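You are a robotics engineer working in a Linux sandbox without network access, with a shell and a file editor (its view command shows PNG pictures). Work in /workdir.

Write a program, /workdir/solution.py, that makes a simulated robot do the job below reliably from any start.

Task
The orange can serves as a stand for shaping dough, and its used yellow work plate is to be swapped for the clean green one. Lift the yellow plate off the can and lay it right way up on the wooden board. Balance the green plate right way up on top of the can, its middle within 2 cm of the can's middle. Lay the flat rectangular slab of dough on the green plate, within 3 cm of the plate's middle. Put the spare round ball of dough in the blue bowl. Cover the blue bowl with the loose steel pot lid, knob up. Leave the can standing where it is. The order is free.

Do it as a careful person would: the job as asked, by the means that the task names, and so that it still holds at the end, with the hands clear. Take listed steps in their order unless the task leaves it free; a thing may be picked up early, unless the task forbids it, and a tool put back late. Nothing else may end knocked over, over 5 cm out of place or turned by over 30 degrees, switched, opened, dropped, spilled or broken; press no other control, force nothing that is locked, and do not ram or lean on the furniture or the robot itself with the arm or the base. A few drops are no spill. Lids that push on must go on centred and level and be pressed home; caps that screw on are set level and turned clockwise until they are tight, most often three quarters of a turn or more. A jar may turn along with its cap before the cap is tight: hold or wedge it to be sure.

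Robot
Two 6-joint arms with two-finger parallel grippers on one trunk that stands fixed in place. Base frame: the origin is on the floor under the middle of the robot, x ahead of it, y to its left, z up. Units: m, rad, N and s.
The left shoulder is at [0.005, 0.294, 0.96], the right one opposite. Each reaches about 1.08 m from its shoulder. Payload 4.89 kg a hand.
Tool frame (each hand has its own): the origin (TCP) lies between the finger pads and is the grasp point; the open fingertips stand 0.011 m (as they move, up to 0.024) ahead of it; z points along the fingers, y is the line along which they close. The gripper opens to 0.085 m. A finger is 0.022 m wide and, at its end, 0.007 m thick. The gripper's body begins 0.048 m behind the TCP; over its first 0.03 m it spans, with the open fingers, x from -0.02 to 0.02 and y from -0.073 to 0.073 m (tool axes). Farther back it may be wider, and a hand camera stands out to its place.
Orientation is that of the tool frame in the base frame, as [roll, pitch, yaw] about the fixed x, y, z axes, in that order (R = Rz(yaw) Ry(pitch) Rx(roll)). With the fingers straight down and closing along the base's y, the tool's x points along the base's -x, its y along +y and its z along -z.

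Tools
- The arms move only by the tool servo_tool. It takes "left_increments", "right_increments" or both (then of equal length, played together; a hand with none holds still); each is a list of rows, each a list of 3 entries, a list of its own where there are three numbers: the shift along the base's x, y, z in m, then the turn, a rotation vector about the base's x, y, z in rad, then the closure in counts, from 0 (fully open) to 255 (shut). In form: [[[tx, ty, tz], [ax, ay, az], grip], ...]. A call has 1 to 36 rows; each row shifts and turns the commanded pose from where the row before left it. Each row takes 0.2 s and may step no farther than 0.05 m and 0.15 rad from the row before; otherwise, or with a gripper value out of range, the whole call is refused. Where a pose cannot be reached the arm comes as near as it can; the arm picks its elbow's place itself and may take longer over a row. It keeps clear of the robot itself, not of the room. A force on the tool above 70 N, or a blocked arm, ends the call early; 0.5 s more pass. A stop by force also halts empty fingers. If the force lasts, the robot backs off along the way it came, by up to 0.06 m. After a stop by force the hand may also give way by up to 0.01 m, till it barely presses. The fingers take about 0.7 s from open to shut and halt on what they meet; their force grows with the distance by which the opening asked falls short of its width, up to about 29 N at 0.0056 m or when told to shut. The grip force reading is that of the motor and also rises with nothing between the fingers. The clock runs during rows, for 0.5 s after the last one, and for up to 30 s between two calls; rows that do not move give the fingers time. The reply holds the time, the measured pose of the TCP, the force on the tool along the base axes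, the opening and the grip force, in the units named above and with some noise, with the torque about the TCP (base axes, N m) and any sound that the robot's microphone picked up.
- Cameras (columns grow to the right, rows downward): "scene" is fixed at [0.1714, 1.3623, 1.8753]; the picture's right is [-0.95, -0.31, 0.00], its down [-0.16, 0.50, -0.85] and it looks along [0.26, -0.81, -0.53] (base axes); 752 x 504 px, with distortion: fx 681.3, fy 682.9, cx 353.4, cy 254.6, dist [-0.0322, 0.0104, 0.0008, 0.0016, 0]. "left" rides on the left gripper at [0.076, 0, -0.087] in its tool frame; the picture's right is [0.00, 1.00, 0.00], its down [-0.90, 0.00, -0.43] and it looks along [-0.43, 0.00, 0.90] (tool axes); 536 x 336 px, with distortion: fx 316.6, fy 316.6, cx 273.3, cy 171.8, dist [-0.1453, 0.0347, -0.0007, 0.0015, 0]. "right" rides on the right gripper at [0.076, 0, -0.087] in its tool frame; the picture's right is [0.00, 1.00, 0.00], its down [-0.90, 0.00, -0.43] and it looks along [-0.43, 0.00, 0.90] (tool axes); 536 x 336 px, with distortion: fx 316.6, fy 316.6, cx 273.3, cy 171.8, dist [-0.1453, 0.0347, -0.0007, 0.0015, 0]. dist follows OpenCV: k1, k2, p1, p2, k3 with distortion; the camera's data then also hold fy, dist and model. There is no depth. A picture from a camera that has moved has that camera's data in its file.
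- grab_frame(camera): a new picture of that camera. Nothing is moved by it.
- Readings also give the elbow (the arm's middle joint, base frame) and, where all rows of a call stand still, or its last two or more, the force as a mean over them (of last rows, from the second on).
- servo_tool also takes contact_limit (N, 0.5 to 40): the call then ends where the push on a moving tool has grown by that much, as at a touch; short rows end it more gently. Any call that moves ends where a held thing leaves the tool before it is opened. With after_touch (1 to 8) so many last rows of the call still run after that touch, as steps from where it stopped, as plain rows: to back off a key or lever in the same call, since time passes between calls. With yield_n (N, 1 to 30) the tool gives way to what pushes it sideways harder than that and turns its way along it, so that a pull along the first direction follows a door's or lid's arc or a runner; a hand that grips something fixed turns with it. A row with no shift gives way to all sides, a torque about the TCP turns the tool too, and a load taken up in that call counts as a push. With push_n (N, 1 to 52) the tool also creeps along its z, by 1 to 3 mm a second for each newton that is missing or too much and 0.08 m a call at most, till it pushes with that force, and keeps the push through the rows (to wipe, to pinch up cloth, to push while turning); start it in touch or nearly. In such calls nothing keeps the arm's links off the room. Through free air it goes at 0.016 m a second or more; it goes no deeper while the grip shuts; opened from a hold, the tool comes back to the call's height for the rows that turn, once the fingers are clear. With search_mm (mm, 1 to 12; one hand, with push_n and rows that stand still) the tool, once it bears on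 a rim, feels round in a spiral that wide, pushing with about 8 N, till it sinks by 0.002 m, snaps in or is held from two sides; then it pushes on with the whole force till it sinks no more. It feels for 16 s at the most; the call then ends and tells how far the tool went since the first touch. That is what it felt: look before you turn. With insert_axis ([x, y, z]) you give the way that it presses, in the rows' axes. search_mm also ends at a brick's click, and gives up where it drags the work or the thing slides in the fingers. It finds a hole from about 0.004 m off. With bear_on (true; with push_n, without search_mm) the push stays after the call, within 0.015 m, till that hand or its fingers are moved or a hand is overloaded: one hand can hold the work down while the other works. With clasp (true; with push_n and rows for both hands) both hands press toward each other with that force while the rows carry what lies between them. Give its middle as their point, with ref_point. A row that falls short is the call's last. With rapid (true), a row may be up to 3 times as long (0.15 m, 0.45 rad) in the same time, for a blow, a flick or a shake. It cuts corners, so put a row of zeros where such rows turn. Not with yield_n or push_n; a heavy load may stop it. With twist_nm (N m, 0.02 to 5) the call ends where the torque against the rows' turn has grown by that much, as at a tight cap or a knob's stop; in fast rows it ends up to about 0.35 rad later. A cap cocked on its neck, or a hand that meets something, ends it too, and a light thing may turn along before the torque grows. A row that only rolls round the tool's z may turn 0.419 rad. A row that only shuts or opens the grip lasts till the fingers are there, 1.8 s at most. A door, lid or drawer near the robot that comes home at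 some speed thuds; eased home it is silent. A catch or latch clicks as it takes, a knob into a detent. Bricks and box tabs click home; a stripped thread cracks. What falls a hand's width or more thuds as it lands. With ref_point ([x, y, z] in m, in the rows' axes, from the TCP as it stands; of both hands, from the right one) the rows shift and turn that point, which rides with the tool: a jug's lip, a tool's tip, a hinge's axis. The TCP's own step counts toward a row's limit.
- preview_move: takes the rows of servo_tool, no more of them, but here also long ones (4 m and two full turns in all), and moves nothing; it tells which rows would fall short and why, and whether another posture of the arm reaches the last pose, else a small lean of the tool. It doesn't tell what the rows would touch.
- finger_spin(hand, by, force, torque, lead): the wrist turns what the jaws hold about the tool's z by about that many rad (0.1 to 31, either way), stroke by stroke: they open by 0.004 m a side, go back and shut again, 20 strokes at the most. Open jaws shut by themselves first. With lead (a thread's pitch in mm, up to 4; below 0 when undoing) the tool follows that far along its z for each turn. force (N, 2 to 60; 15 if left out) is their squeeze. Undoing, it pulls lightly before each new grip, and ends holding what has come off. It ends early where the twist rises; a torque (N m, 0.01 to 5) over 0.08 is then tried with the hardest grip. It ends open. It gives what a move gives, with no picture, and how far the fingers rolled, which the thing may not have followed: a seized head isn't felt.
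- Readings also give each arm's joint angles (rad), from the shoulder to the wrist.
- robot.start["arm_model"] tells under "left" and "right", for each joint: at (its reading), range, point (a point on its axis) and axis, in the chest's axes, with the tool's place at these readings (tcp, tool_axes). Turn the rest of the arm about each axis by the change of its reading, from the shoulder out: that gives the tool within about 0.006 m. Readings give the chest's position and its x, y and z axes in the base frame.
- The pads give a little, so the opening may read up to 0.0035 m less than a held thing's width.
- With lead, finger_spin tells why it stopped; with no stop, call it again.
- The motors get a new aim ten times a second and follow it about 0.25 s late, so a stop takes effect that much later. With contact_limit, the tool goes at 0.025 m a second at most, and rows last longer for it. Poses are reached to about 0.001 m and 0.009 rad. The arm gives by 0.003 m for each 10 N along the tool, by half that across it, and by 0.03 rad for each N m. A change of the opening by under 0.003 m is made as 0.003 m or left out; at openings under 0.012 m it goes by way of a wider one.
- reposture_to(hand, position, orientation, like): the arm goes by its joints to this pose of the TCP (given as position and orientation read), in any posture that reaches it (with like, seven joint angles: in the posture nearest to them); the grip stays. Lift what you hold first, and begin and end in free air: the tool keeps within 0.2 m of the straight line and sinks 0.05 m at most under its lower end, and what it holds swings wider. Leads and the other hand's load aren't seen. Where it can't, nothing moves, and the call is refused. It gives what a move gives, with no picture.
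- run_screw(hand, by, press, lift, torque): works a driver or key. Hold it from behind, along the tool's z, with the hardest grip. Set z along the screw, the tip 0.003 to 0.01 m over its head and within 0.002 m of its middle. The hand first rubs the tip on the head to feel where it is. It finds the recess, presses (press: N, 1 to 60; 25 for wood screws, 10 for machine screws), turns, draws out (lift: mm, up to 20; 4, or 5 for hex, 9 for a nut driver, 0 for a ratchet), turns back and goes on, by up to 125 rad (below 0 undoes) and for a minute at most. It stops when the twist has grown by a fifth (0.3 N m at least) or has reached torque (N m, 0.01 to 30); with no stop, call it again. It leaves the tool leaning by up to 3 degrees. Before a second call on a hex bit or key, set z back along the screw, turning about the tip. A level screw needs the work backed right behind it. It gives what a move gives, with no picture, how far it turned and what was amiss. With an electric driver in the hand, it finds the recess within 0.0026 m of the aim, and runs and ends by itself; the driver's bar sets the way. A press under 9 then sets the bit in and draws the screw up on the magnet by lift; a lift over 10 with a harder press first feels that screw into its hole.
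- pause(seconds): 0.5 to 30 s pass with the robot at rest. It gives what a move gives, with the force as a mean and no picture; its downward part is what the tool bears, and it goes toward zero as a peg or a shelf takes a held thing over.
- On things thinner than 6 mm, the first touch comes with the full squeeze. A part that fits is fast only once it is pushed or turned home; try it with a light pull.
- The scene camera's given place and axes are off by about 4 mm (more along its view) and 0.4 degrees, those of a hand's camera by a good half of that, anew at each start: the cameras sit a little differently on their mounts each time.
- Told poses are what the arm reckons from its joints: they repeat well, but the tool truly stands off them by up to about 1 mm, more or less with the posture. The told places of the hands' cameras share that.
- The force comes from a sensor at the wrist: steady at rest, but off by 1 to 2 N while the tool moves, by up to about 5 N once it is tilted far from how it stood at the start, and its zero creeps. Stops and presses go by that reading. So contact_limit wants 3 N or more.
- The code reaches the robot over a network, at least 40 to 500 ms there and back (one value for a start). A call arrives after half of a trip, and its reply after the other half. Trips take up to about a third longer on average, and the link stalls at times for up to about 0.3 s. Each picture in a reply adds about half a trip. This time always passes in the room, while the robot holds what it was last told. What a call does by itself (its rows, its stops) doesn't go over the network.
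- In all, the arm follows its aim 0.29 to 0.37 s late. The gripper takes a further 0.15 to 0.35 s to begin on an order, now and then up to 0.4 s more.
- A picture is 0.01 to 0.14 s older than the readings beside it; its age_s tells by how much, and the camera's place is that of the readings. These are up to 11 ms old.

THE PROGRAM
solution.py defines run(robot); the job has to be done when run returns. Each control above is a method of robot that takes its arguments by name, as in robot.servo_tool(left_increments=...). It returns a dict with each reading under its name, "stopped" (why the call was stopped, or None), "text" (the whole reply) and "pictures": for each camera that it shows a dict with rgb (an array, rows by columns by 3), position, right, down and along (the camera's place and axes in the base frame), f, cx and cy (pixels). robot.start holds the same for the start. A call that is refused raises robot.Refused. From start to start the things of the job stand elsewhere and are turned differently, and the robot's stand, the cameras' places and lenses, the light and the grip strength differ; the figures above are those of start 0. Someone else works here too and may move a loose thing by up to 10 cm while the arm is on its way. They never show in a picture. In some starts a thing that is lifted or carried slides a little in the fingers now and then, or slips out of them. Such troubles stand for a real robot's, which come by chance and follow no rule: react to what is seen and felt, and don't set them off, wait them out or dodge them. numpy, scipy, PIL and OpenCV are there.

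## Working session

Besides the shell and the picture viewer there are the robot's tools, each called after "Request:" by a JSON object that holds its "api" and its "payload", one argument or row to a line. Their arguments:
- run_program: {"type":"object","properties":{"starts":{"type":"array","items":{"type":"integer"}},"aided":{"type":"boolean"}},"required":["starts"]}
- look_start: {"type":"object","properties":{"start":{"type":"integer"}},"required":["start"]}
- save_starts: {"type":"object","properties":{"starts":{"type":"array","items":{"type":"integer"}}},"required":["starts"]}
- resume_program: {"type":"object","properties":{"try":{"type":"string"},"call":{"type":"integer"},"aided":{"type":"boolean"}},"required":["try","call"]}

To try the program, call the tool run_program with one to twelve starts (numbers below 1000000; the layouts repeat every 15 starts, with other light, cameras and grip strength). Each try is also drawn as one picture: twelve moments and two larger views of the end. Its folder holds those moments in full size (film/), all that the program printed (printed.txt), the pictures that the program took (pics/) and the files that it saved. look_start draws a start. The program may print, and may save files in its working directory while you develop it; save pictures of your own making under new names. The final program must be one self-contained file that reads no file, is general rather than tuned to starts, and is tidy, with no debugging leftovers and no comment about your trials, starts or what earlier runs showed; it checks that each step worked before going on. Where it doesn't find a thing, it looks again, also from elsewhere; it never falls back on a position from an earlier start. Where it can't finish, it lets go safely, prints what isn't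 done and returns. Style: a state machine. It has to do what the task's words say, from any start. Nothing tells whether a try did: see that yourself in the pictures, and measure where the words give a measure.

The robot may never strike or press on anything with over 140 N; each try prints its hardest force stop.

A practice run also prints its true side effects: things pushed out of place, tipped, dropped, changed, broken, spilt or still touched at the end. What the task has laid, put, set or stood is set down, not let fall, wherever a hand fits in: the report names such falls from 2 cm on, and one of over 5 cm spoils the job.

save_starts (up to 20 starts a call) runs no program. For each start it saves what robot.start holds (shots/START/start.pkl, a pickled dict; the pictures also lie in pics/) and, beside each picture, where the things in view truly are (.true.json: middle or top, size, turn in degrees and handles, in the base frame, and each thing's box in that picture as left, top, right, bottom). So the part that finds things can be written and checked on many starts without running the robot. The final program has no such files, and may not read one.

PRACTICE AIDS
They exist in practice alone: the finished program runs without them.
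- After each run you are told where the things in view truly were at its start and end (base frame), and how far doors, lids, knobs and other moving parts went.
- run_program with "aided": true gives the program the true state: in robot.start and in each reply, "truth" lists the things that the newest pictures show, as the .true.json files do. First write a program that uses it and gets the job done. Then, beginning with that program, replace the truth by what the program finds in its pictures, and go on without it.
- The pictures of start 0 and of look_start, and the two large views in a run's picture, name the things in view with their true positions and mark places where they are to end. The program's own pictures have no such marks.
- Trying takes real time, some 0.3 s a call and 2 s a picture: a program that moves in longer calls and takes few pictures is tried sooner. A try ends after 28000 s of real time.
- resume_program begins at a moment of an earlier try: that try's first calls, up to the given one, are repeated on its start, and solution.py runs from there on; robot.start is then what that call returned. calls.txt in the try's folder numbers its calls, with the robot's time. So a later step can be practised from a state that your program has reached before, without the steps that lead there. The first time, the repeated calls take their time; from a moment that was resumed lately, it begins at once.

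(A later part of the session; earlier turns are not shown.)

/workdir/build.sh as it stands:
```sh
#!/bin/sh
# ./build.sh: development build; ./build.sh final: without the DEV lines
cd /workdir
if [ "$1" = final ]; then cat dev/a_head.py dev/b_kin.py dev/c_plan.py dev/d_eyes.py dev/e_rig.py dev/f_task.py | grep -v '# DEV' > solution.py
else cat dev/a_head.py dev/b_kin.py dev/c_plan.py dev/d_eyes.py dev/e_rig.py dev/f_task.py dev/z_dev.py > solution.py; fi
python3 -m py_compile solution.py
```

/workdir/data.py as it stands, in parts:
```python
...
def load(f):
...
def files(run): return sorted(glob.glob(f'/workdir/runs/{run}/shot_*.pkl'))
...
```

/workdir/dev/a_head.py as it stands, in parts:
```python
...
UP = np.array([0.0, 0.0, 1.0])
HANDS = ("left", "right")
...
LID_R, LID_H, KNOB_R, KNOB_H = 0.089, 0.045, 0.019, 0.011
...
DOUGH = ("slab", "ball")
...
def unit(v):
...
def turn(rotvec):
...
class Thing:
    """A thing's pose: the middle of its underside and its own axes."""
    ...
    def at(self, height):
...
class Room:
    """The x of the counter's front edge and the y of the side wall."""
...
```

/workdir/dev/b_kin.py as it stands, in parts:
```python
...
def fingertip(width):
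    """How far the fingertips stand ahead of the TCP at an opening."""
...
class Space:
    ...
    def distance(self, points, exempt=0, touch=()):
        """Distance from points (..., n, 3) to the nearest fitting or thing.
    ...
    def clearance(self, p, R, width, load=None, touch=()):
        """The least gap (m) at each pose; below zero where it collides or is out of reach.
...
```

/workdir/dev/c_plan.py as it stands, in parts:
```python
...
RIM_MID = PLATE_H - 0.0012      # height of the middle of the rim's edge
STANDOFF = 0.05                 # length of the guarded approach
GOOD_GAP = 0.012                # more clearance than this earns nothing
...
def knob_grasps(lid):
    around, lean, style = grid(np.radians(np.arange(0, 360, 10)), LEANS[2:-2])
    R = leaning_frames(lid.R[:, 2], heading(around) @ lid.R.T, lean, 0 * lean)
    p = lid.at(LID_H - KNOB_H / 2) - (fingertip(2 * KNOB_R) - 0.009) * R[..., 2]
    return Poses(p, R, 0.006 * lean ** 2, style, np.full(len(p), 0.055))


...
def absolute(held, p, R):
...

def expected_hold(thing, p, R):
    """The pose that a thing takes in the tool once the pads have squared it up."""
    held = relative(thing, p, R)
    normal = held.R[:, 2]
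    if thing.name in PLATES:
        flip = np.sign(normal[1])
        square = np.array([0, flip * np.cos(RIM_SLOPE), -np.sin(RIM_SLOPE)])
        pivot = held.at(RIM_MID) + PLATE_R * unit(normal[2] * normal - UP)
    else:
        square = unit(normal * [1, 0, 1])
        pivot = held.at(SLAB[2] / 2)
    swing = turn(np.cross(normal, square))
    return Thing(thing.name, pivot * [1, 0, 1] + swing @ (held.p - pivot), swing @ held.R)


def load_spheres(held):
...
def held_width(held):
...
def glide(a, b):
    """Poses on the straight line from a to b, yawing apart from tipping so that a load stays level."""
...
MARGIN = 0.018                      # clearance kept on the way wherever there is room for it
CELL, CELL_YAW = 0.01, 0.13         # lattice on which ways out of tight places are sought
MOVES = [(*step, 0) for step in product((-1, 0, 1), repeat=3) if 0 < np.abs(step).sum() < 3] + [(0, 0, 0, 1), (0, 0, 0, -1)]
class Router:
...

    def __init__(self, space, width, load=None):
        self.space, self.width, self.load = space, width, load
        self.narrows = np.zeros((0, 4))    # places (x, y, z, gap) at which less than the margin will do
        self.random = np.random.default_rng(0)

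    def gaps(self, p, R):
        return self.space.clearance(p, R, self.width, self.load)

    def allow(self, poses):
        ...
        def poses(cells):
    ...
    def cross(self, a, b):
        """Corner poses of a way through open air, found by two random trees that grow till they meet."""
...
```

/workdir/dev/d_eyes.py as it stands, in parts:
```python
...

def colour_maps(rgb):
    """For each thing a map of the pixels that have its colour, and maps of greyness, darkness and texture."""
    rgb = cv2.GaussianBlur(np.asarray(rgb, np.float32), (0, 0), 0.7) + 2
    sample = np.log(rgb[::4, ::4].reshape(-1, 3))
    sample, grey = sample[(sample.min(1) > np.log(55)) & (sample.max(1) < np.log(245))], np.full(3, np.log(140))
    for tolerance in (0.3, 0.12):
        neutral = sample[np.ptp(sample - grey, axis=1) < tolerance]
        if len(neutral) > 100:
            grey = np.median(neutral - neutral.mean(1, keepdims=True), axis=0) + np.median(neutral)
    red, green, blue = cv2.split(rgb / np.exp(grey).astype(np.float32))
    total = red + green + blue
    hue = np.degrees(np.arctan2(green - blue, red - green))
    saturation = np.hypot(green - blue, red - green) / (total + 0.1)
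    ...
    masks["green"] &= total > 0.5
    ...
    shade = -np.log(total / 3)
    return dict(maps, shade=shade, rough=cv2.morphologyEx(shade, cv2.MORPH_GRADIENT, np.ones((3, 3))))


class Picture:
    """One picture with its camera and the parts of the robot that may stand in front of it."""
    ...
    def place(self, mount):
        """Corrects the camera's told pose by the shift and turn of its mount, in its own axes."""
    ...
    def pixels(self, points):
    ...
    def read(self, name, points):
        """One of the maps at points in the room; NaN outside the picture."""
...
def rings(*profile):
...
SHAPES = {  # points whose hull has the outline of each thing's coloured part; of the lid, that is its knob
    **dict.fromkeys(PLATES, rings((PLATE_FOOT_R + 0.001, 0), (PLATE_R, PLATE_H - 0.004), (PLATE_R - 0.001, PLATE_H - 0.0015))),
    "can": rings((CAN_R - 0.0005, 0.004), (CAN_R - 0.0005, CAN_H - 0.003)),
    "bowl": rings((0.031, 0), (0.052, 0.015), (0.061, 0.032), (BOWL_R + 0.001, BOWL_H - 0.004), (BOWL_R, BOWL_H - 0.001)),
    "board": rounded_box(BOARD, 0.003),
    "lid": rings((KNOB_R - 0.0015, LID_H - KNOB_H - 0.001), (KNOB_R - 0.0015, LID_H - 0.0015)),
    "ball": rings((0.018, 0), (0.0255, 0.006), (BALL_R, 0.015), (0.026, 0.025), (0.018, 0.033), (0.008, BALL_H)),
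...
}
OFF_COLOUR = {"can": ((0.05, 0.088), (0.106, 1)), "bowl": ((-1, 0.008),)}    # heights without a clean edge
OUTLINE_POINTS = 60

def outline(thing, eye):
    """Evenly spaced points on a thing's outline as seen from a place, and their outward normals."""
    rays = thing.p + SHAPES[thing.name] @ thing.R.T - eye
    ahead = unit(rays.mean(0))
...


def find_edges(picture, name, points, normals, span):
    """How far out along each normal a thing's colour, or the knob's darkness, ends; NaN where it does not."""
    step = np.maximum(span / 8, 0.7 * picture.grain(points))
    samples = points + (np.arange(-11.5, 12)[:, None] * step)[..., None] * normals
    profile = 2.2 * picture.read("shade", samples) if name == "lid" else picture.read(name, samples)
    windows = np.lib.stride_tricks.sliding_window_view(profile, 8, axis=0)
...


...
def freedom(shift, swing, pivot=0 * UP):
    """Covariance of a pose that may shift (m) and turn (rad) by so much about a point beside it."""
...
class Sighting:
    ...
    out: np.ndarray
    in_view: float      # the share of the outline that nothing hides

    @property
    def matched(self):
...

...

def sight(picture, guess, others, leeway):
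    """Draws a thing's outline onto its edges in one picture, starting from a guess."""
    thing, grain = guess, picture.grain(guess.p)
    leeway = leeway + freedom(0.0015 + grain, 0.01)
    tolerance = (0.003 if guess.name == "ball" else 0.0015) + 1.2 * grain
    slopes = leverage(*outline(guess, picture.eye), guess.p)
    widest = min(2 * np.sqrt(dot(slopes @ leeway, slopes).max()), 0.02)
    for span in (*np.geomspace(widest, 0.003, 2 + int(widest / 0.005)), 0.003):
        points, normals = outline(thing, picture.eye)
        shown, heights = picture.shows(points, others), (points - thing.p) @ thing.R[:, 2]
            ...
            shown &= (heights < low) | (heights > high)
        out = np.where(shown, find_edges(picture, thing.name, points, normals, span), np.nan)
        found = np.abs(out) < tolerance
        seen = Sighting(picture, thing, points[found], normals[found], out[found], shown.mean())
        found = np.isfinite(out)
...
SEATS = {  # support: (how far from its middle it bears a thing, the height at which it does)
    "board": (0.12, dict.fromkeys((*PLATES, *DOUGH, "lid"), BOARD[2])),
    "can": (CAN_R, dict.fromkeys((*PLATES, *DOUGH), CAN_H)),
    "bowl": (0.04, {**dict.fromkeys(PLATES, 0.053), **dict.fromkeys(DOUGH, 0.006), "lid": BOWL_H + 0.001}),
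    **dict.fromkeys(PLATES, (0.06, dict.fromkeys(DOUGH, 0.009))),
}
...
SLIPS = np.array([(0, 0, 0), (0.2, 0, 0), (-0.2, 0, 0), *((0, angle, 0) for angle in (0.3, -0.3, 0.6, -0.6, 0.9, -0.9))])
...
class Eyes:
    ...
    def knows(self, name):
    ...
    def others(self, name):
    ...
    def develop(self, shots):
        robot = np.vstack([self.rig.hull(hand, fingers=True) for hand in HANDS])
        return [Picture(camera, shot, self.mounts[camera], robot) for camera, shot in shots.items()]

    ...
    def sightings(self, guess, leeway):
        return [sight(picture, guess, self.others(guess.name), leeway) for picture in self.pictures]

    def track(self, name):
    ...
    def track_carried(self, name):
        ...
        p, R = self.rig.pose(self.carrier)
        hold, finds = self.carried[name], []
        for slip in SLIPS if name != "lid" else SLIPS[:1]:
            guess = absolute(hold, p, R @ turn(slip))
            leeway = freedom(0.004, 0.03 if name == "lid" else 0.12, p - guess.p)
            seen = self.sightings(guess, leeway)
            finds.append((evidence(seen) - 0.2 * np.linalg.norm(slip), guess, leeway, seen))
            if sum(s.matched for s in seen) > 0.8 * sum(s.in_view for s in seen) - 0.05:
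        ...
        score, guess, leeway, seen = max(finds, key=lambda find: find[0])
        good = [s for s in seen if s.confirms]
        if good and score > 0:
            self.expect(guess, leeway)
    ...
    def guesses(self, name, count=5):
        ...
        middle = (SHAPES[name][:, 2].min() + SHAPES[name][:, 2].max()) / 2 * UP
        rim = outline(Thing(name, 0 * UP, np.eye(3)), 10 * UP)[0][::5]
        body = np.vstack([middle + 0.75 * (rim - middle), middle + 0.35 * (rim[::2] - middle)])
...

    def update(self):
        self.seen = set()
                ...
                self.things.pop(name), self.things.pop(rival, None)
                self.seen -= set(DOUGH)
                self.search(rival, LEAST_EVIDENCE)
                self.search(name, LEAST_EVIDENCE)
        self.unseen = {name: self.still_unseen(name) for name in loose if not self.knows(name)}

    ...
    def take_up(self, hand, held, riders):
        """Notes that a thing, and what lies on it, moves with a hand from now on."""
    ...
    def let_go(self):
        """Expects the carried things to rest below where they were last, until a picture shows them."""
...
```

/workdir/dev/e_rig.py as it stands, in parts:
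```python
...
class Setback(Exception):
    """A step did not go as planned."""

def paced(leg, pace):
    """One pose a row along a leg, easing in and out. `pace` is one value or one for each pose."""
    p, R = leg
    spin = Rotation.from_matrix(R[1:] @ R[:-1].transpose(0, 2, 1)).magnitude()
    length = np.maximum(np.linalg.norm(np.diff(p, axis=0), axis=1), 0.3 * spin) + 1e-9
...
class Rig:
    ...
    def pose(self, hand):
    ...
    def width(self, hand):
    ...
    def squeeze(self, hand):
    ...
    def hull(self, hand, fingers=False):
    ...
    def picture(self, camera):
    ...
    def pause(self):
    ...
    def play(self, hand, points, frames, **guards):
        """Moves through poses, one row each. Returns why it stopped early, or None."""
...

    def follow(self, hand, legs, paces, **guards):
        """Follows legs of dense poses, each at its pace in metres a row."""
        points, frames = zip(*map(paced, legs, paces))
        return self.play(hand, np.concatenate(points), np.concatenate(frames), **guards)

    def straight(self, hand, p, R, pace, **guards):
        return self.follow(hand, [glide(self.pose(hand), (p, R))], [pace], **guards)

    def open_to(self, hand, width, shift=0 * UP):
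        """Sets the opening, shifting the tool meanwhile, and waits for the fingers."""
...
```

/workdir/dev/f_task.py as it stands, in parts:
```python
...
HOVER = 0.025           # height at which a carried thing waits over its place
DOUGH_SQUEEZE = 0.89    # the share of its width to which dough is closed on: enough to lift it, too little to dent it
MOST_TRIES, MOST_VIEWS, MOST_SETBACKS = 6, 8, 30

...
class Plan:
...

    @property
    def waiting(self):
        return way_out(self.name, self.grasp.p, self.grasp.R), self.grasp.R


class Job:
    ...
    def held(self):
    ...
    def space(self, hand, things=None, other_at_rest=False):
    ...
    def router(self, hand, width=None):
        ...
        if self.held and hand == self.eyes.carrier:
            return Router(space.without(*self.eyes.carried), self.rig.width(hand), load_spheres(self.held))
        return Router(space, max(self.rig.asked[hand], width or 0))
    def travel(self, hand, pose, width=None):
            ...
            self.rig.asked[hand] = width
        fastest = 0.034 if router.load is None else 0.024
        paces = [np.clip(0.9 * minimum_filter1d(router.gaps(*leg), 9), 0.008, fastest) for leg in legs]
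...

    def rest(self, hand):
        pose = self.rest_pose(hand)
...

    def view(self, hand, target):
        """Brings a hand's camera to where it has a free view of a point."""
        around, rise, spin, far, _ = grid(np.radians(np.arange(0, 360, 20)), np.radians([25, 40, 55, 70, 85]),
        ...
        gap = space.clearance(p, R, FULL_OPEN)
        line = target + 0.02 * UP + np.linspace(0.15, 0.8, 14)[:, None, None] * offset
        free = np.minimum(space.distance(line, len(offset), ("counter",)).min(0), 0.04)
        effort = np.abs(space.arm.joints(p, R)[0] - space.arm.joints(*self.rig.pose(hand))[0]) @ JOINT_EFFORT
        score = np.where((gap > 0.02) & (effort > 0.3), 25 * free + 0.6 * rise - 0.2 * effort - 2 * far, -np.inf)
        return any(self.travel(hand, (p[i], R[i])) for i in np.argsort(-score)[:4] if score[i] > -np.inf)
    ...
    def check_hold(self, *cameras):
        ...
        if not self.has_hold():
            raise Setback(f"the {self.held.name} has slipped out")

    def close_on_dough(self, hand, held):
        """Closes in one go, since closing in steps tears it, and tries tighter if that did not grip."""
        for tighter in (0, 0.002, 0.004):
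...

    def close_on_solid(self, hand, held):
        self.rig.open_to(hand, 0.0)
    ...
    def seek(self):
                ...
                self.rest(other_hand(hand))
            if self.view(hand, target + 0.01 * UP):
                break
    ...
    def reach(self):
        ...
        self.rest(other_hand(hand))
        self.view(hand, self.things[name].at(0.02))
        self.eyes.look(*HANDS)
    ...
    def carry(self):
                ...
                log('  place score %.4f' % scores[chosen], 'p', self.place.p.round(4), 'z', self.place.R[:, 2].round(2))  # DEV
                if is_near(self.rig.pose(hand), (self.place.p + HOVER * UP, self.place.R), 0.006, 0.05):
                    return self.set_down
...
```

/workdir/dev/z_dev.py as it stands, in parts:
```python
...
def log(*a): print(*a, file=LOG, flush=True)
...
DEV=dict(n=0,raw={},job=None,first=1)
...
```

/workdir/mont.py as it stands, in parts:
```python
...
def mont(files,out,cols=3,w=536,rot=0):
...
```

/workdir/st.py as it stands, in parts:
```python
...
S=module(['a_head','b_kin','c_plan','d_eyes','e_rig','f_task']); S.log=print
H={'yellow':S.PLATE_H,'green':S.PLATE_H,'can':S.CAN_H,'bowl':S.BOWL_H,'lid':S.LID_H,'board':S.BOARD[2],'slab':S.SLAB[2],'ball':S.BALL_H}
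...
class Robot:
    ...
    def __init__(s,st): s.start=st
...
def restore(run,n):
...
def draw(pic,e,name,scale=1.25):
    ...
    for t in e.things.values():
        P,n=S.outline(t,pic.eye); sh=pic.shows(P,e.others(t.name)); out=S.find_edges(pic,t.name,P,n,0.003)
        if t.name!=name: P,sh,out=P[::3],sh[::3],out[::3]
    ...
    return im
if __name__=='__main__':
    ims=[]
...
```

View /workdir/view/a.png

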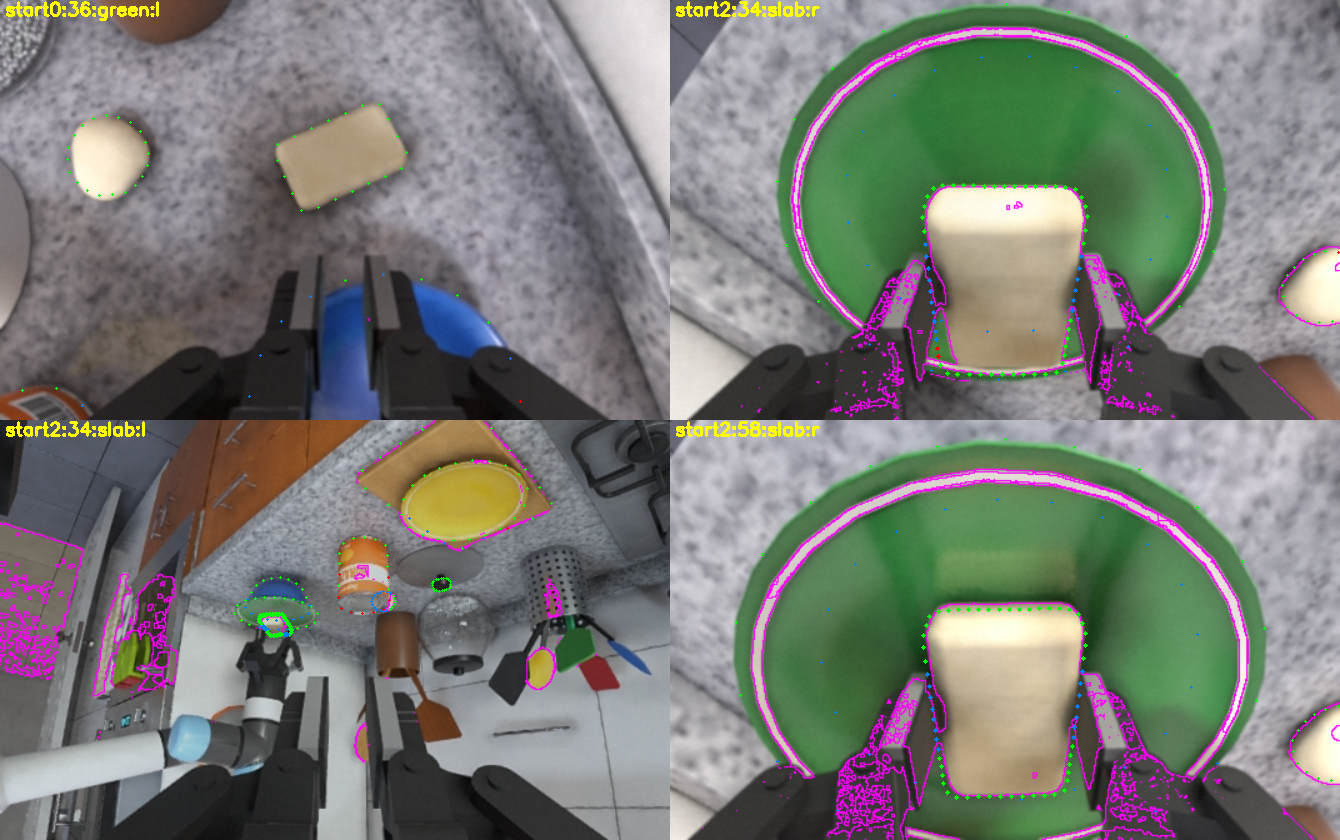

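```bash
cd /workdir && python3 st.py view/a.png 013_start0:36:green:r 013_start2:112:lid:l
```

```text
013_start0:36:green:r err [-0.1 -0.3  0.5] tilt 0 0 seen False doubted {'green'} [('l', 0.0, 0.0), ('r', 0.17, 0.53)]
013_start2:112:lid:l err [-4.   5.8 -0.9] tilt 0 26 seen False doubted {'slab', 'green'} [('l', 0.18, 0.85), ('r', 0.3, 0.35)]
```

View /workdir/view/a.png

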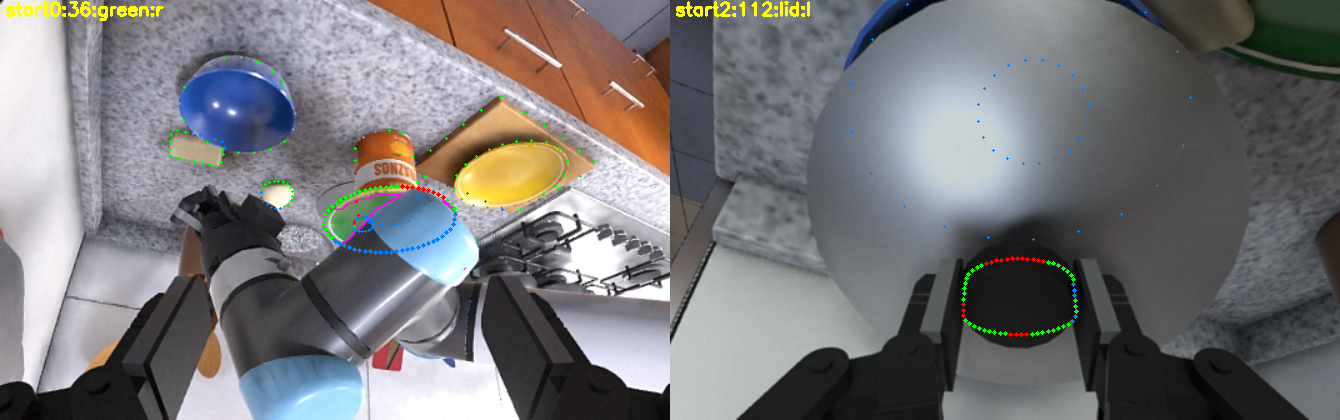

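```bash
cd /workdir && cat > t1.py <<'E'
from st import *
ims=[]
for run,n,cam in (('013_start0',36,'right'),('013_start2',112,'right'),('013_start0',39,'scene'),('013_start0',84,'right')):
    e,d=restore(run,n); pic=[p for p in e.pictures if p.camera==cam][0]
    im=cv2.resize(np.ascontiguousarray(pic.shot['rgb'][...,::-1]),None,fx=2,fy=2); m=np.zeros(im.shape[:2],'u1')
    for c in e.rig.hull('left',True):
        v=S.unit(c[:3]-pic.eye); a=S.unit(np.cross(v,[0.1,0.2,1])); b=np.cross(v,a); t=np.linspace(0,6.28,24)[:,None]
        if v@pic.axes[2]<0.5: continue
        P=np.array(pic.pixels(c[:3]+c[3]*(np.cos(t)*a+np.sin(t)*b))).T*2
        cv2.fillPoly(m,[P.astype('i4')],1)
    im[m>cv2.erode(m,np.ones((3,3)))]=(0,255,0)
    if cam=='scene': im=im[100:770,300:1370]
    ims.append(im)
mont(ims,'view/a.png',2,700)
E
python3 t1.py
```

```text
(no output)
```

View /workdir/view/a.png

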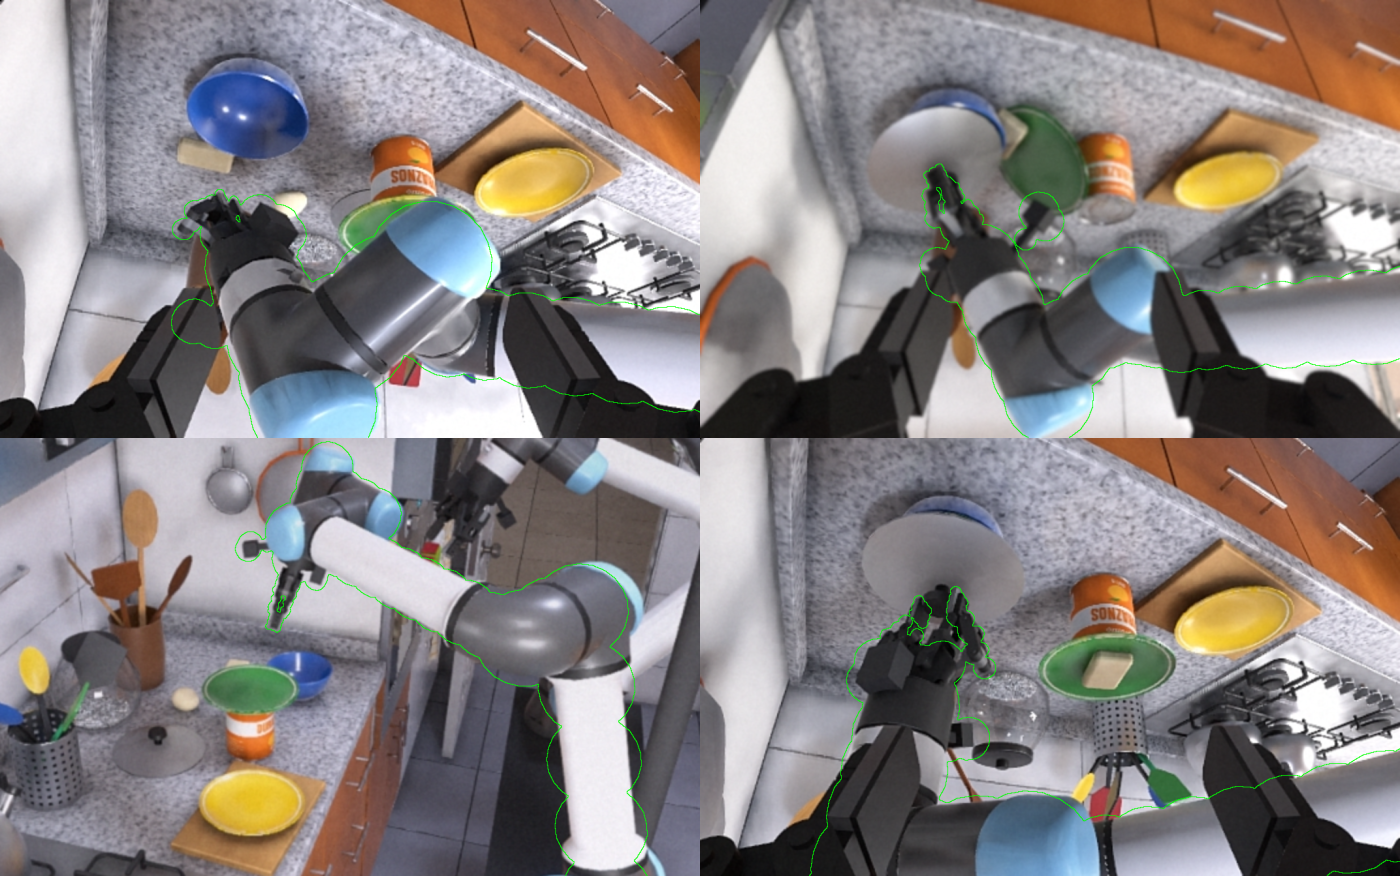

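```bash
cd /workdir && cat > t1.py <<'E'
from st import *
import os
ims=[]
for run in ['013_start2','013_start0']+['007_start%d'%k for k in (4,6,7,9,10,12,13,14)]:
    L=[]
    for f in files(run):
        d=pickle.load(open(f,'rb')); r=d['reading']; h=d['cam']
        if h!='scene' and 0.03<r[h+'_grip_width']<0.041 and r[h+'_finger_force']>10: L.append(f)
    for f in (L[:2] if run[:3]=='013' else L[len(ims)%2:][:1]):
        d=load(f); m=S.colour_maps(d['pic']['rgb']); sh=m['shade']
        dog=np.abs(sh-cv2.GaussianBlur(sh,(0,0),2.0)); dog=cv2.GaussianBlur(dog,(0,0),1.0)
        im=np.ascontiguousarray(d['pic']['rgb'][...,::-1]); im[dog>0.008]=im[dog>0.008]*0.5+(0,0,100); im[dog>0.014]=(0,0,255)
        ims.append(im)
mont(ims,'view/a.png',4,380)
E
python3 t1.py
```

```text
(no output)
```

View /workdir/view/a.png

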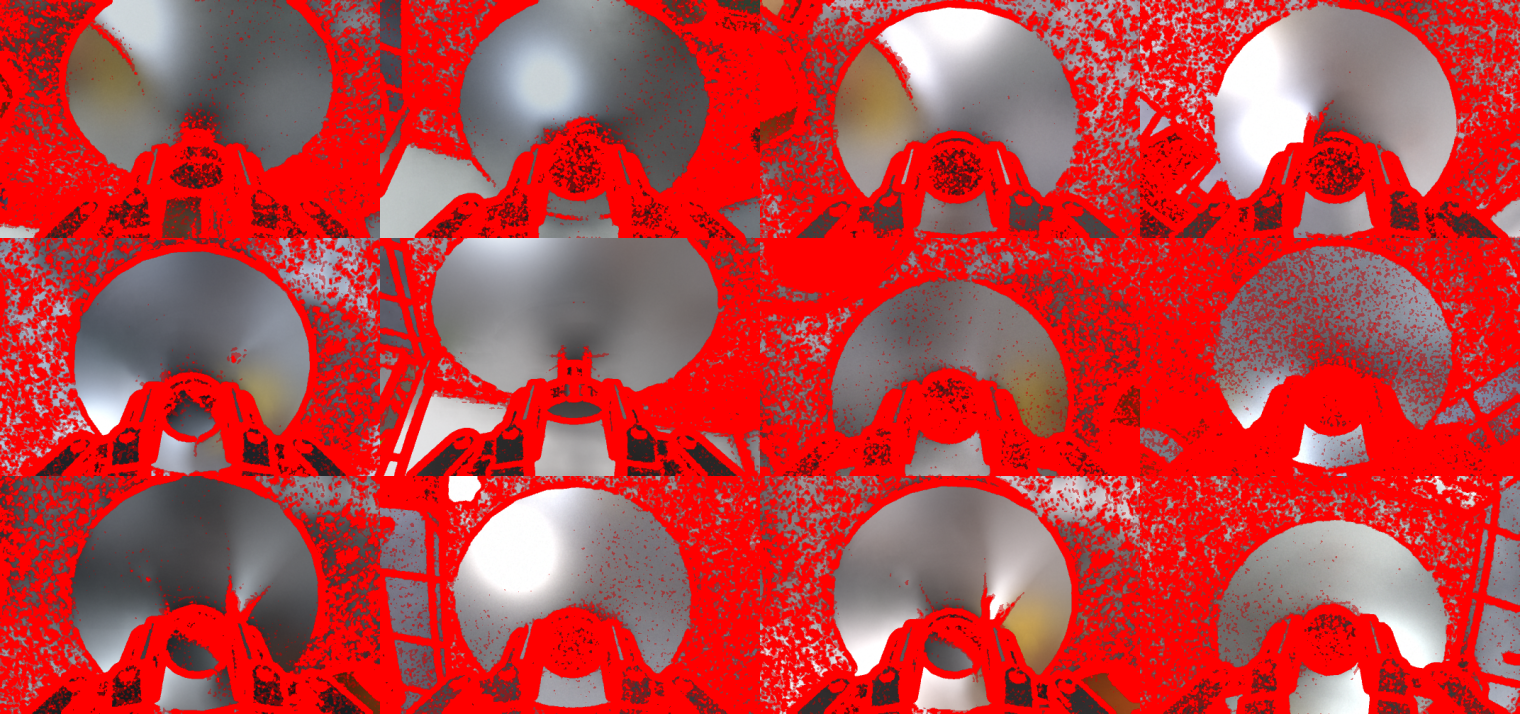

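```bash
cd /workdir && python3 - <<'E'
s=open('t1.py').read()
a=s.index("        dog=np.abs"); b=s.index("        ims.append")
s=s[:a]+'''        dog=cv2.GaussianBlur(np.abs(cv2.GaussianBlur(sh,(0,0),1.2)-cv2.GaussianBlur(sh,(0,0),2.4)),(0,0),1.5)
        print(round(float(np.percentile(dog,12)),4),end=' ')
        sm=(dog<0.005+np.percentile(dog,12)).astype('f4'); sm=cv2.dilate(cv2.erode(sm,cv2.getStructuringElement(2,(9,9))),cv2.getStructuringElement(2,(17,17)))
        im=np.ascontiguousarray(d['pic']['rgb'][...,::-1]); im[sm<0.5]=im[sm<0.5]*0.7+(0,0,70)
'''+s[b:]
open('t1.py','w').write(s)
E
python3 t1.py
```

```text
0.0015 0.0012 0.0012 0.001 0.001 0.0007 0.0021 0.0029 0.0014 0.0015 0.001 0.0017 
```

View /workdir/view/a.png

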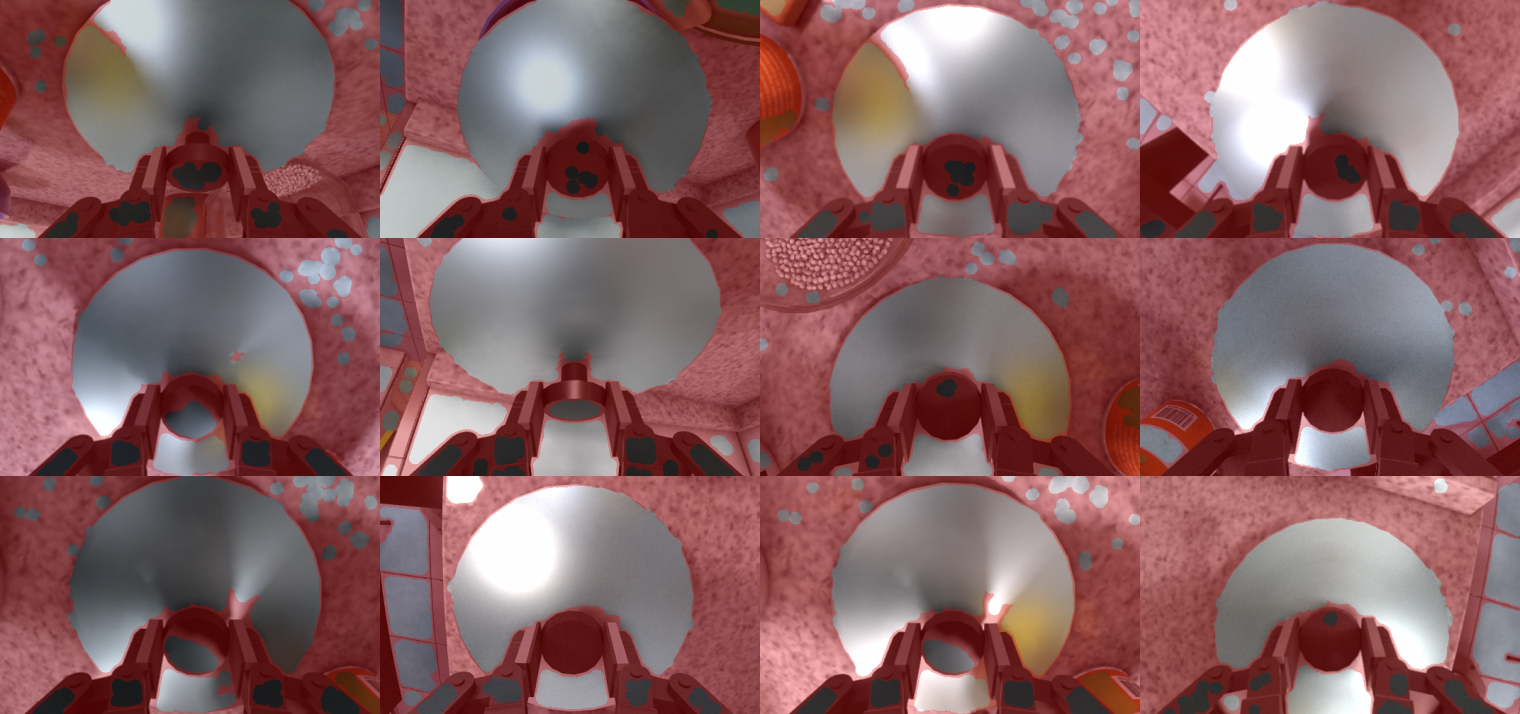

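```bash
cd /workdir && cp -r dev dev_bak1 && python3 - <<'E'
import re
def sub(f,a,b,n=1):
    s=open('dev/'+f).read(); assert s.count(a)>=1,(f,a); assert n!=1 or s.count(a)==1,(f,a,s.count(a)); open('dev/'+f,'w').write(s.replace(a,b))
d='d_eyes.py'
sub(d,'''    return dict(maps, shade=shade, rough=cv2.morphologyEx(shade, cv2.MORPH_GRADIENT, np.ones((3, 3))))
''','''    rough = cv2.morphologyEx(shade, cv2.MORPH_GRADIENT, np.ones((3, 3)))
    return dict(maps, shade=shade, rough=rough, disc=smooth_patches(shade))
''')
sub(d,'''def colour_maps(rgb):''','''def smooth_patches(shade):
    """A map of the wide patches without fine detail, such as the steel lid before the speckled stone."""
    detail = np.abs(cv2.GaussianBlur(shade, (0, 0), 1.2) - cv2.GaussianBlur(shade, (0, 0), 2.4))
    detail = cv2.GaussianBlur(detail, (0, 0), 1.5)
    smooth = (detail < 0.005 + np.percentile(detail, 12)).astype(np.float32)
    narrow, wide = (cv2.getStructuringElement(cv2.MORPH_ELLIPSE, (size, size)) for size in (9, 17))
    return cv2.dilate(cv2.erode(smooth, narrow), wide)


def colour_maps(rgb):''')
sub(d,'''    "lid": rings((KNOB_R - 0.0015, LID_H - KNOB_H - 0.001), (KNOB_R - 0.0015, LID_H - 0.0015)),''','''    "lid": rings((KNOB_R - 0.001, LID_H - KNOB_H - 0.0005), (KNOB_R - 0.0025, LID_H - 0.001)),''')
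sub(d,'''OFF_COLOUR = {''','''PARTS = dict(SHAPES, disc=rings((LID_R, 0.002)))
OFF_COLOUR = {''')
sub(d,'''def outline(thing, eye):
    """Evenly spaced points on a thing's outline as seen from a place, and their outward normals."""
    rays = thing.p + SHAPES[thing.name] @ thing.R.T - eye''','''def outline(thing, eye, part):
    """Evenly spaced points on the outline of a thing's part as seen from a place, and their outward normals."""
    rays = thing.p + PARTS[part] @ thing.R.T - eye''')
sub(d,'''def find_edges(picture, name, points, normals, span):
    """How far out along each normal a thing's colour,''','''def find_edges(picture, part, points, normals, span):
    """How far out along each normal a part's colour,''')
sub(d,'''if name == "lid" else picture.read(name, samples)''','''if part == "lid" else picture.read(part, samples)''')
sub(d,'''    in_view: float      # the share of the outline that nothing hides
''','''    in_view: float      # the share of the outline that nothing hides
    roughness: float    # how far the true shape may depart from the model
''')
sub(d,'''    @property
    def roughness(self):
        return 0.0015 if self.thing.name == "ball" else 0.0005

''','')
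sub(d,'''def sight(picture, guess, others, leeway):
    """Draws a thing's outline onto its edges in one picture, starting from a guess."""
    thing, grain = guess, picture.grain(guess.p)
''','''def sight(picture, guess, others, leeway, part=None):
    """Draws a thing's outline onto its edges in one picture, starting from a guess."""
    thing, grain, part = guess, picture.grain(guess.p), part or guess.name
    roughness = {"ball": 0.0015, "disc": 0.001}.get(part, 0.0005)
''')
sub(d,'''tolerance = (0.003 if guess.name == "ball" else 0.0015) + 1.2 * grain''','''tolerance = 0.00075 + 1.5 * roughness + 1.2 * grain''')
sub(d,'''outline(guess, picture.eye), guess.p)''','''outline(guess, picture.eye, part), guess.p)''')
sub(d,'''outline(thing, picture.eye)''','''outline(thing, picture.eye, part)''')
sub(d,'''find_edges(picture, thing.name, points''','''find_edges(picture, part, points''')
sub(d,'''out[found], shown.mean())''','''out[found], shown.mean(), roughness)''')
sub(d,'''outline(Thing(name, 0 * UP, np.eye(3)), 10 * UP)[0]''','''outline(Thing(name, 0 * UP, np.eye(3)), 10 * UP, name)[0]''')
sub(d,'''for hand in HANDS])
        return [Picture(''','''for hand in HANDS]) * [1, 1, 1, 1.2]
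        return [Picture(''')
sub(d,'''        return [sight(picture, guess, self.others(guess.name), leeway) for picture in self.pictures]
''','''        others = [thing for thing in self.things.values() if thing.name != guess.name]
        return [sight(picture, guess, others, leeway) for picture in self.pictures]
''')
sub(d,'''        hold, finds = self.carried[name], []
        for slip in SLIPS if name != "lid" else SLIPS[:1]:
            guess = absolute(hold, p, R @ turn(slip))
            leeway = freedom(0.004, 0.03 if name == "lid" else 0.12, p - guess.p)
            seen = self.sightings(guess, leeway)
''','''        finds = []
        for slip in SLIPS:
            guess = absolute(swung(self.carried[name], slip), p, R)
            leeway = freedom(0.004, 0.12, p + R @ PINCH - guess.p)
            seen = self.sightings(guess, leeway)
            if name == "lid":
                seen += [sight(s.picture, guess, [], leeway, "disc") for s in seen if s.picture.camera == self.carrier]
''')
sub(d,'''        good = [s for s in seen if s.confirms]
        if good and score > 0:''','''        good = [replace(s, roughness=0.003) if name in DOUGH and s.picture.camera == self.carrier else s for s in seen if s.confirms]
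        if good and score > 0:''')
sub(d,'''        self.unseen = {name: self.still_unseen''','''        self.doubted -= {name for name in self.doubted if self.upholds_something(self.things[name])}
        self.unseen = {name: self.still_unseen''')
sub(d,'''    def update(self):''','''    def upholds_something(self, support):
        """Whether a thing is seen high up on a support, which therefore must still be there."""
        return any(name in self.seen and name not in self.carried and height > 0.04
                   and np.linalg.norm(self.things[name].p - support.at(height)) < 0.012
                   for name, height in SEATS.get(support.name, (0, {}))[1].items())

    def update(self):''')
sub(d,'''                self.seen -= set(DOUGH)
''','''                self.seen -= set(DOUGH)
                self.doubted -= set(DOUGH)
''')
c='c_plan.py'
sub(c,'''    p = lid.at(LID_H - KNOB_H / 2) - (fingertip(2 * KNOB_R) - 0.009) * R[..., 2]''','''    p = lid.at(LID_H - KNOB_H) - (fingertip(2 * KNOB_R) - 0.0075) * R[..., 2]''')
sub(c,'''def expected_hold(''','''def swung(held, rotvec):
    """A held thing after it has turned between the pads."""
    return Thing(held.name, PINCH + turn(rotvec) @ (held.p - PINCH), turn(rotvec) @ held.R)


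def expected_hold(''')
sub(c,'''STANDOFF = 0.05 ''','''PINCH = 0.014 * UP              # where the pads bear on a held thing, in the tool frame
STANDOFF = 0.05 ''')
sub(c,'''    def __init__(self, space, width, load=None):
        self.space, self.width, self.load = space, width, load
''','''    def __init__(self, space, width, held=None):
        self.space, self.width, self.load = space, width, held and load_spheres(held)
        self.sway = held and np.vstack([load_spheres(swung(held, [0, angle, 0]))[::2] for angle in (-SWAY, SWAY)])
''')
sub(c,'''        return self.space.clearance(p, R, self.width, self.load)
''','''        """The clearance at poses. Where a load would strike only if it swung, the place counts as narrow."""
        gap = self.space.clearance(p, R, self.width, self.load)
        if self.load is None:
            return gap
        spare = self.space.distance(p[:, None] + self.sway[:, :3] @ R.transpose(0, 2, 1)) - self.sway[:, 3]
        return np.minimum(gap, 0.013 + np.maximum(spare.min(-1), 0))
''')
sub(c,'''CELL, CELL_YAW =''','''SWAY = 0.45                         # how far a load may swing between the pads on the way
CELL, CELL_YAW =''')
e='e_rig.py'
sub(e,'''def paced(leg, pace):
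    """One pose a row along a leg, easing in and out. `pace` is one value or one for each pose."""
    p, R = leg
''','''def paced(p, R, pace):
    """One pose a row along a path, easing in and out. `pace` (m a row) is one value or one for each pose."""
''')
sub(e,'''    def follow(self, hand, legs, paces, **guards):
        """Follows legs of dense poses, each at its pace in metres a row."""
        points, frames = zip(*map(paced, legs, paces))
        return self.play(hand, np.concatenate(points), np.concatenate(frames), **guards)

''','')
sub(e,'''self.follow(hand, [glide(self.pose(hand), (p, R))], [pace], **guards)''','''self.play(hand, *paced(*glide(self.pose(hand), (p, R)), pace), **guards)''')
f='f_task.py'
sub(f,'''self.rig.width(hand), load_spheres(self.held))''','''self.rig.width(hand), self.held)''')
s=open('dev/'+f).read(); a=s.index("        fastest = 0.034"); b=s.index("    def rest(self")
s=s[:a]+'''        loaded = router.load is not None
        p, R = map(np.concatenate, zip(*legs))
        gaps = router.gaps(p, R)
        to_corner = np.concatenate([np.minimum(np.arange(len(leg)), np.arange(len(leg))[::-1]) for leg, _ in legs])
        pace = np.minimum(0.9 * minimum_filter1d(gaps, 9), 0.008 + 0.003 * to_corner).clip(0.008, 0.024 if loaded else 0.034)
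        log('  travel', hand, np.round(pose[0], 3), 'legs', [(len(l[0]), round(float(router.gaps(*l).min()), 4)) for l in legs])  # DEV
        halts = np.linspace(0, len(p) - 1, 2 + loaded * (len(p) // 30)).astype(int)
        for first, last in zip(halts, halts[1:]):
            if first:
                self.check_hold(*HANDS)
                if np.any(self.router(hand).gaps(p[first:], R[first:]) < np.minimum(0.5 * gaps[first:] - 0.002, 0.006)):
                    raise Setback("the way ahead is no longer clear")
            part = slice(first, last + 1)
            stopped = self.rig.play(hand, *paced(p[part], R[part], pace[part]))
            if stopped or np.linalg.norm(self.rig.pose(hand)[0] - p[last]) > 0.008:
                raise Setback(stopped or f"the {hand} hand fell short of its goal")
        return True

'''+s[b:]
a=s.index("    def close_on_dough"); b=s.index("    def close_on_solid")
s=s[:a]+'''    def firm_up(self, hand, held, force):
        """Closes on dough in small steps until it bears this force, which is well short of denting it."""
        while self.rig.squeeze(hand) < force and self.rig.asked[hand] > 0.8 * held_width(held):
            self.rig.open_to(hand, self.rig.asked[hand] - 0.0031)
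            self.rig.pause()
            log('    squeeze', round(self.rig.asked[hand], 4), self.rig.width(hand), self.rig.squeeze(hand))  # DEV

    def close_on_dough(self, hand, held):
        self.rig.open_to(hand, 0.89 * held_width(held))
        self.rig.pause()
        log('    squeeze', round(self.rig.asked[hand], 4), self.rig.width(hand), self.rig.squeeze(hand))  # DEV
        self.firm_up(hand, held, 3.3)
        return self.rig.squeeze(hand) > 2

'''+s[b:]
open('dev/'+f,'w').write(s)
sub(f,'''has slipped out")
''','''has slipped out")
        if self.held.name in DOUGH:
            self.firm_up(self.eyes.carrier, self.held, 2.2)
''')
sub(f,'''DOUGH_SQUEEZE = 0.89    # the share of its width to which dough is closed on: enough to lift it, too little to dent it
''','')
sub(f,'''self.place.R), 0.006, 0.05):''','''self.place.R), 0.008, 0.1):''')
sub(f,'''    def view(self, hand, target):
        """Brings a hand's camera to where it has a free view of a point."""''','''    def view(self, hand, name, target):
        """Brings a hand's camera to where it has a free view of a thing's place."""''')
sub(f,'''        line = target + 0.02 * UP + np.linspace(0.15, 0.8, 14)[:, None, None] * offset
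        free = np.minimum(space.distance(line, len(offset), ("counter",)).min(0), 0.04)
''','''        line = target + np.linspace(0.1, 0.8, 24)[:, None, None] * offset
        free = np.minimum(space.distance(line, len(offset), ("counter", name)).min(0), 0.04)
''')
sub(f,'''25 * free + 0.6 * rise''','''25 * free + (free > 0.003) + 0.6 * rise''')
sub(f,'''self.view(hand, target + 0.01 * UP)''','''self.view(hand, name, target + 0.01 * UP)''')
sub(f,'''self.view(hand, self.things[name].at(0.02))''','''self.view(hand, name, self.things[name].at(0.03))''')
E
sed -i 's/S.outline(t,pic.eye)/S.outline(t,pic.eye,t.name)/' st.py
cat > rp.py <<'E'
"""replay whole dev runs (new format) through the current Eyes: python3 rp.py run [name] [-v]"""
from st import *
def looks(run):
    G=[]
    for f in files(run)[3:]:
        d=load(f)
        if G and (d['cam'] in [g['cam'] for g in G] or not np.array_equal(d['state']['cov'],G[0]['state']['cov']) or d['reading']['time']!=G[0]['reading']['time']): yield G; G=[]
        G.append(d)
    yield G
def replay(run,stop=9999):
    e=None; last=3
    for G in looks(run):
        d=G[-1]; st=d['state']
        if d['n']>stop: return
        if e is None: e,_=restore(run,d['n'])
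        if e.carried and not st['carried']: e.let_go()
        e.rig.reading.update(d['reading']); e.room=S.Room(*st['room'])
        if st['carried'] and not e.carried:
            n=list(st['carried']); e.take_up(st['carrier'],S.expected_hold(e.things[n[0]],*prev[st['carrier']]),n[1:])
        e.pictures=e.develop({g['cam']:g['pic'] for g in G}); e.update(); prev={h:e.rig.pose(h) for h in S.HANDS}
        yield e,d,{n:t for n,t in d['truth'].items() if t['at']>last}
        last=d['n']
if __name__=='__main__':
    if '-v' not in sys.argv: S.log=lambda *a:None
    for run in [a for a in sys.argv[1:] if '_' in a]:
        E=[]; o=''
        for e,d,T in replay(run):
            for n,t in T.items():
                if n not in e.things: continue
                err=1e3*np.linalg.norm(e.things[n].at(H[n]/2)-t['centre'])
                if n in e.carried: o+=' %d:%s %.0f(%.0f/%s)%s'%(d['n'],n[:2],err,np.degrees(e.things[n].tilt),t['tilt'],'' if n in e.seen else '?')
                elif e.knows(n):
                    E.append(err)
                    if err>8: o+=' [%d %s %.0f]'%(d['n'],n,err)
                elif err<5: o+=' <%d %s?>'%(d['n'],n)
        print(run,np.percentile(E,[50,90,99]).round(1),o)
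E
./build.sh; python3 rp.py 013_start0 & python3 rp.py 013_start2; wait
```

```text
013_start0 [1.2 1.8 4.1]  14:ye 1(6/6) 16:ye 1(6/5) 18:ye 2(3/2) 28:gr 1(4/5) 30:gr 1(0/1) 32:gr 1(0/1) 47:sl 1(4/0) 49:sl 1(7/1) 51:sl 2(3/4) 53:sl 2(2/3) 55:sl 3(2/1) 66:ba 4(2/19) 68:ba 34(8/13)? 71:ba 34(8/13)? 82:li 1(1/0) 84:li 2(1/1) 86:li 1(1/0) 88:li 1(2/2)
013_start2 [ 1.5  6.7 15.7]  14:ye 1(2/2) 16:ye 2(6/4) 18:ye 1(5/4) 28:sl 2(7/6) 30:sl 1(3/2) 32:sl 1(1/4) 34:sl 1(1/6) 36:sl 2(1/8) 38:sl 2(6/5) 41:sl 2(6/5) 43:sl 2(6/5) 45:sl 2(5/5) 47:sl 3(5/6) 49:sl 3(2/6) 51:sl 3(4/8) 54:sl 3(5/8) 56:sl 4(0/5) 58:sl 4(1/0) 68:gr 1(3/3) 68:sl 2(4/3) 70:gr 0(1/0) 70:sl 1(2/0) 72:gr 1(1/1) 72:sl 2(0/1) 82:ba 2(1/14) 85:ba 79(2/13)? [88 ball 11] 96:ba 3(1/13) 98:ba 2(13/25) 100:ba 4(23/25) 110:li 2(10/11) [112 slab 11] 112:li 3(23/26) [114 slab 16] 114:li 1(2/2) [116 slab 19] [119 slab 18] [122 slab 19] [125 slab 20] [128 slab 20] [131 slab 20] 151:gr 140(39/44)? [151 slab 11] 153:gr 139(5/2)? [153 slab 15] [153 bowl 9] 155:gr 140(5/1)? [155 slab 15] [155 bowl 9] [157 slab 15] [157 bowl 9] [160 slab 15] [160 bowl 9] [163 slab 15] [163 bowl 9] [166 slab 15] [166 bowl 9] [169 slab 15] [169 bowl 9] [172 slab 15] [172 bowl 9] [175 slab 15] [175 bowl 9] [178 slab 15] [178 bowl 9] [181 slab 15] [181 bowl 9] [184 slab 15] [184 bowl 9] [187 slab 15] [187 bowl 9] [190 slab 15] [190 bowl 9] [193 slab 15] [193 bowl 9] [196 slab 15] [196 bowl 9] [199 slab 15] [199 bowl 9] [202 slab 15] [202 bowl 9] [205 slab 15] [205 bowl 9] [208 slab 15] [208 bowl 9]
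```

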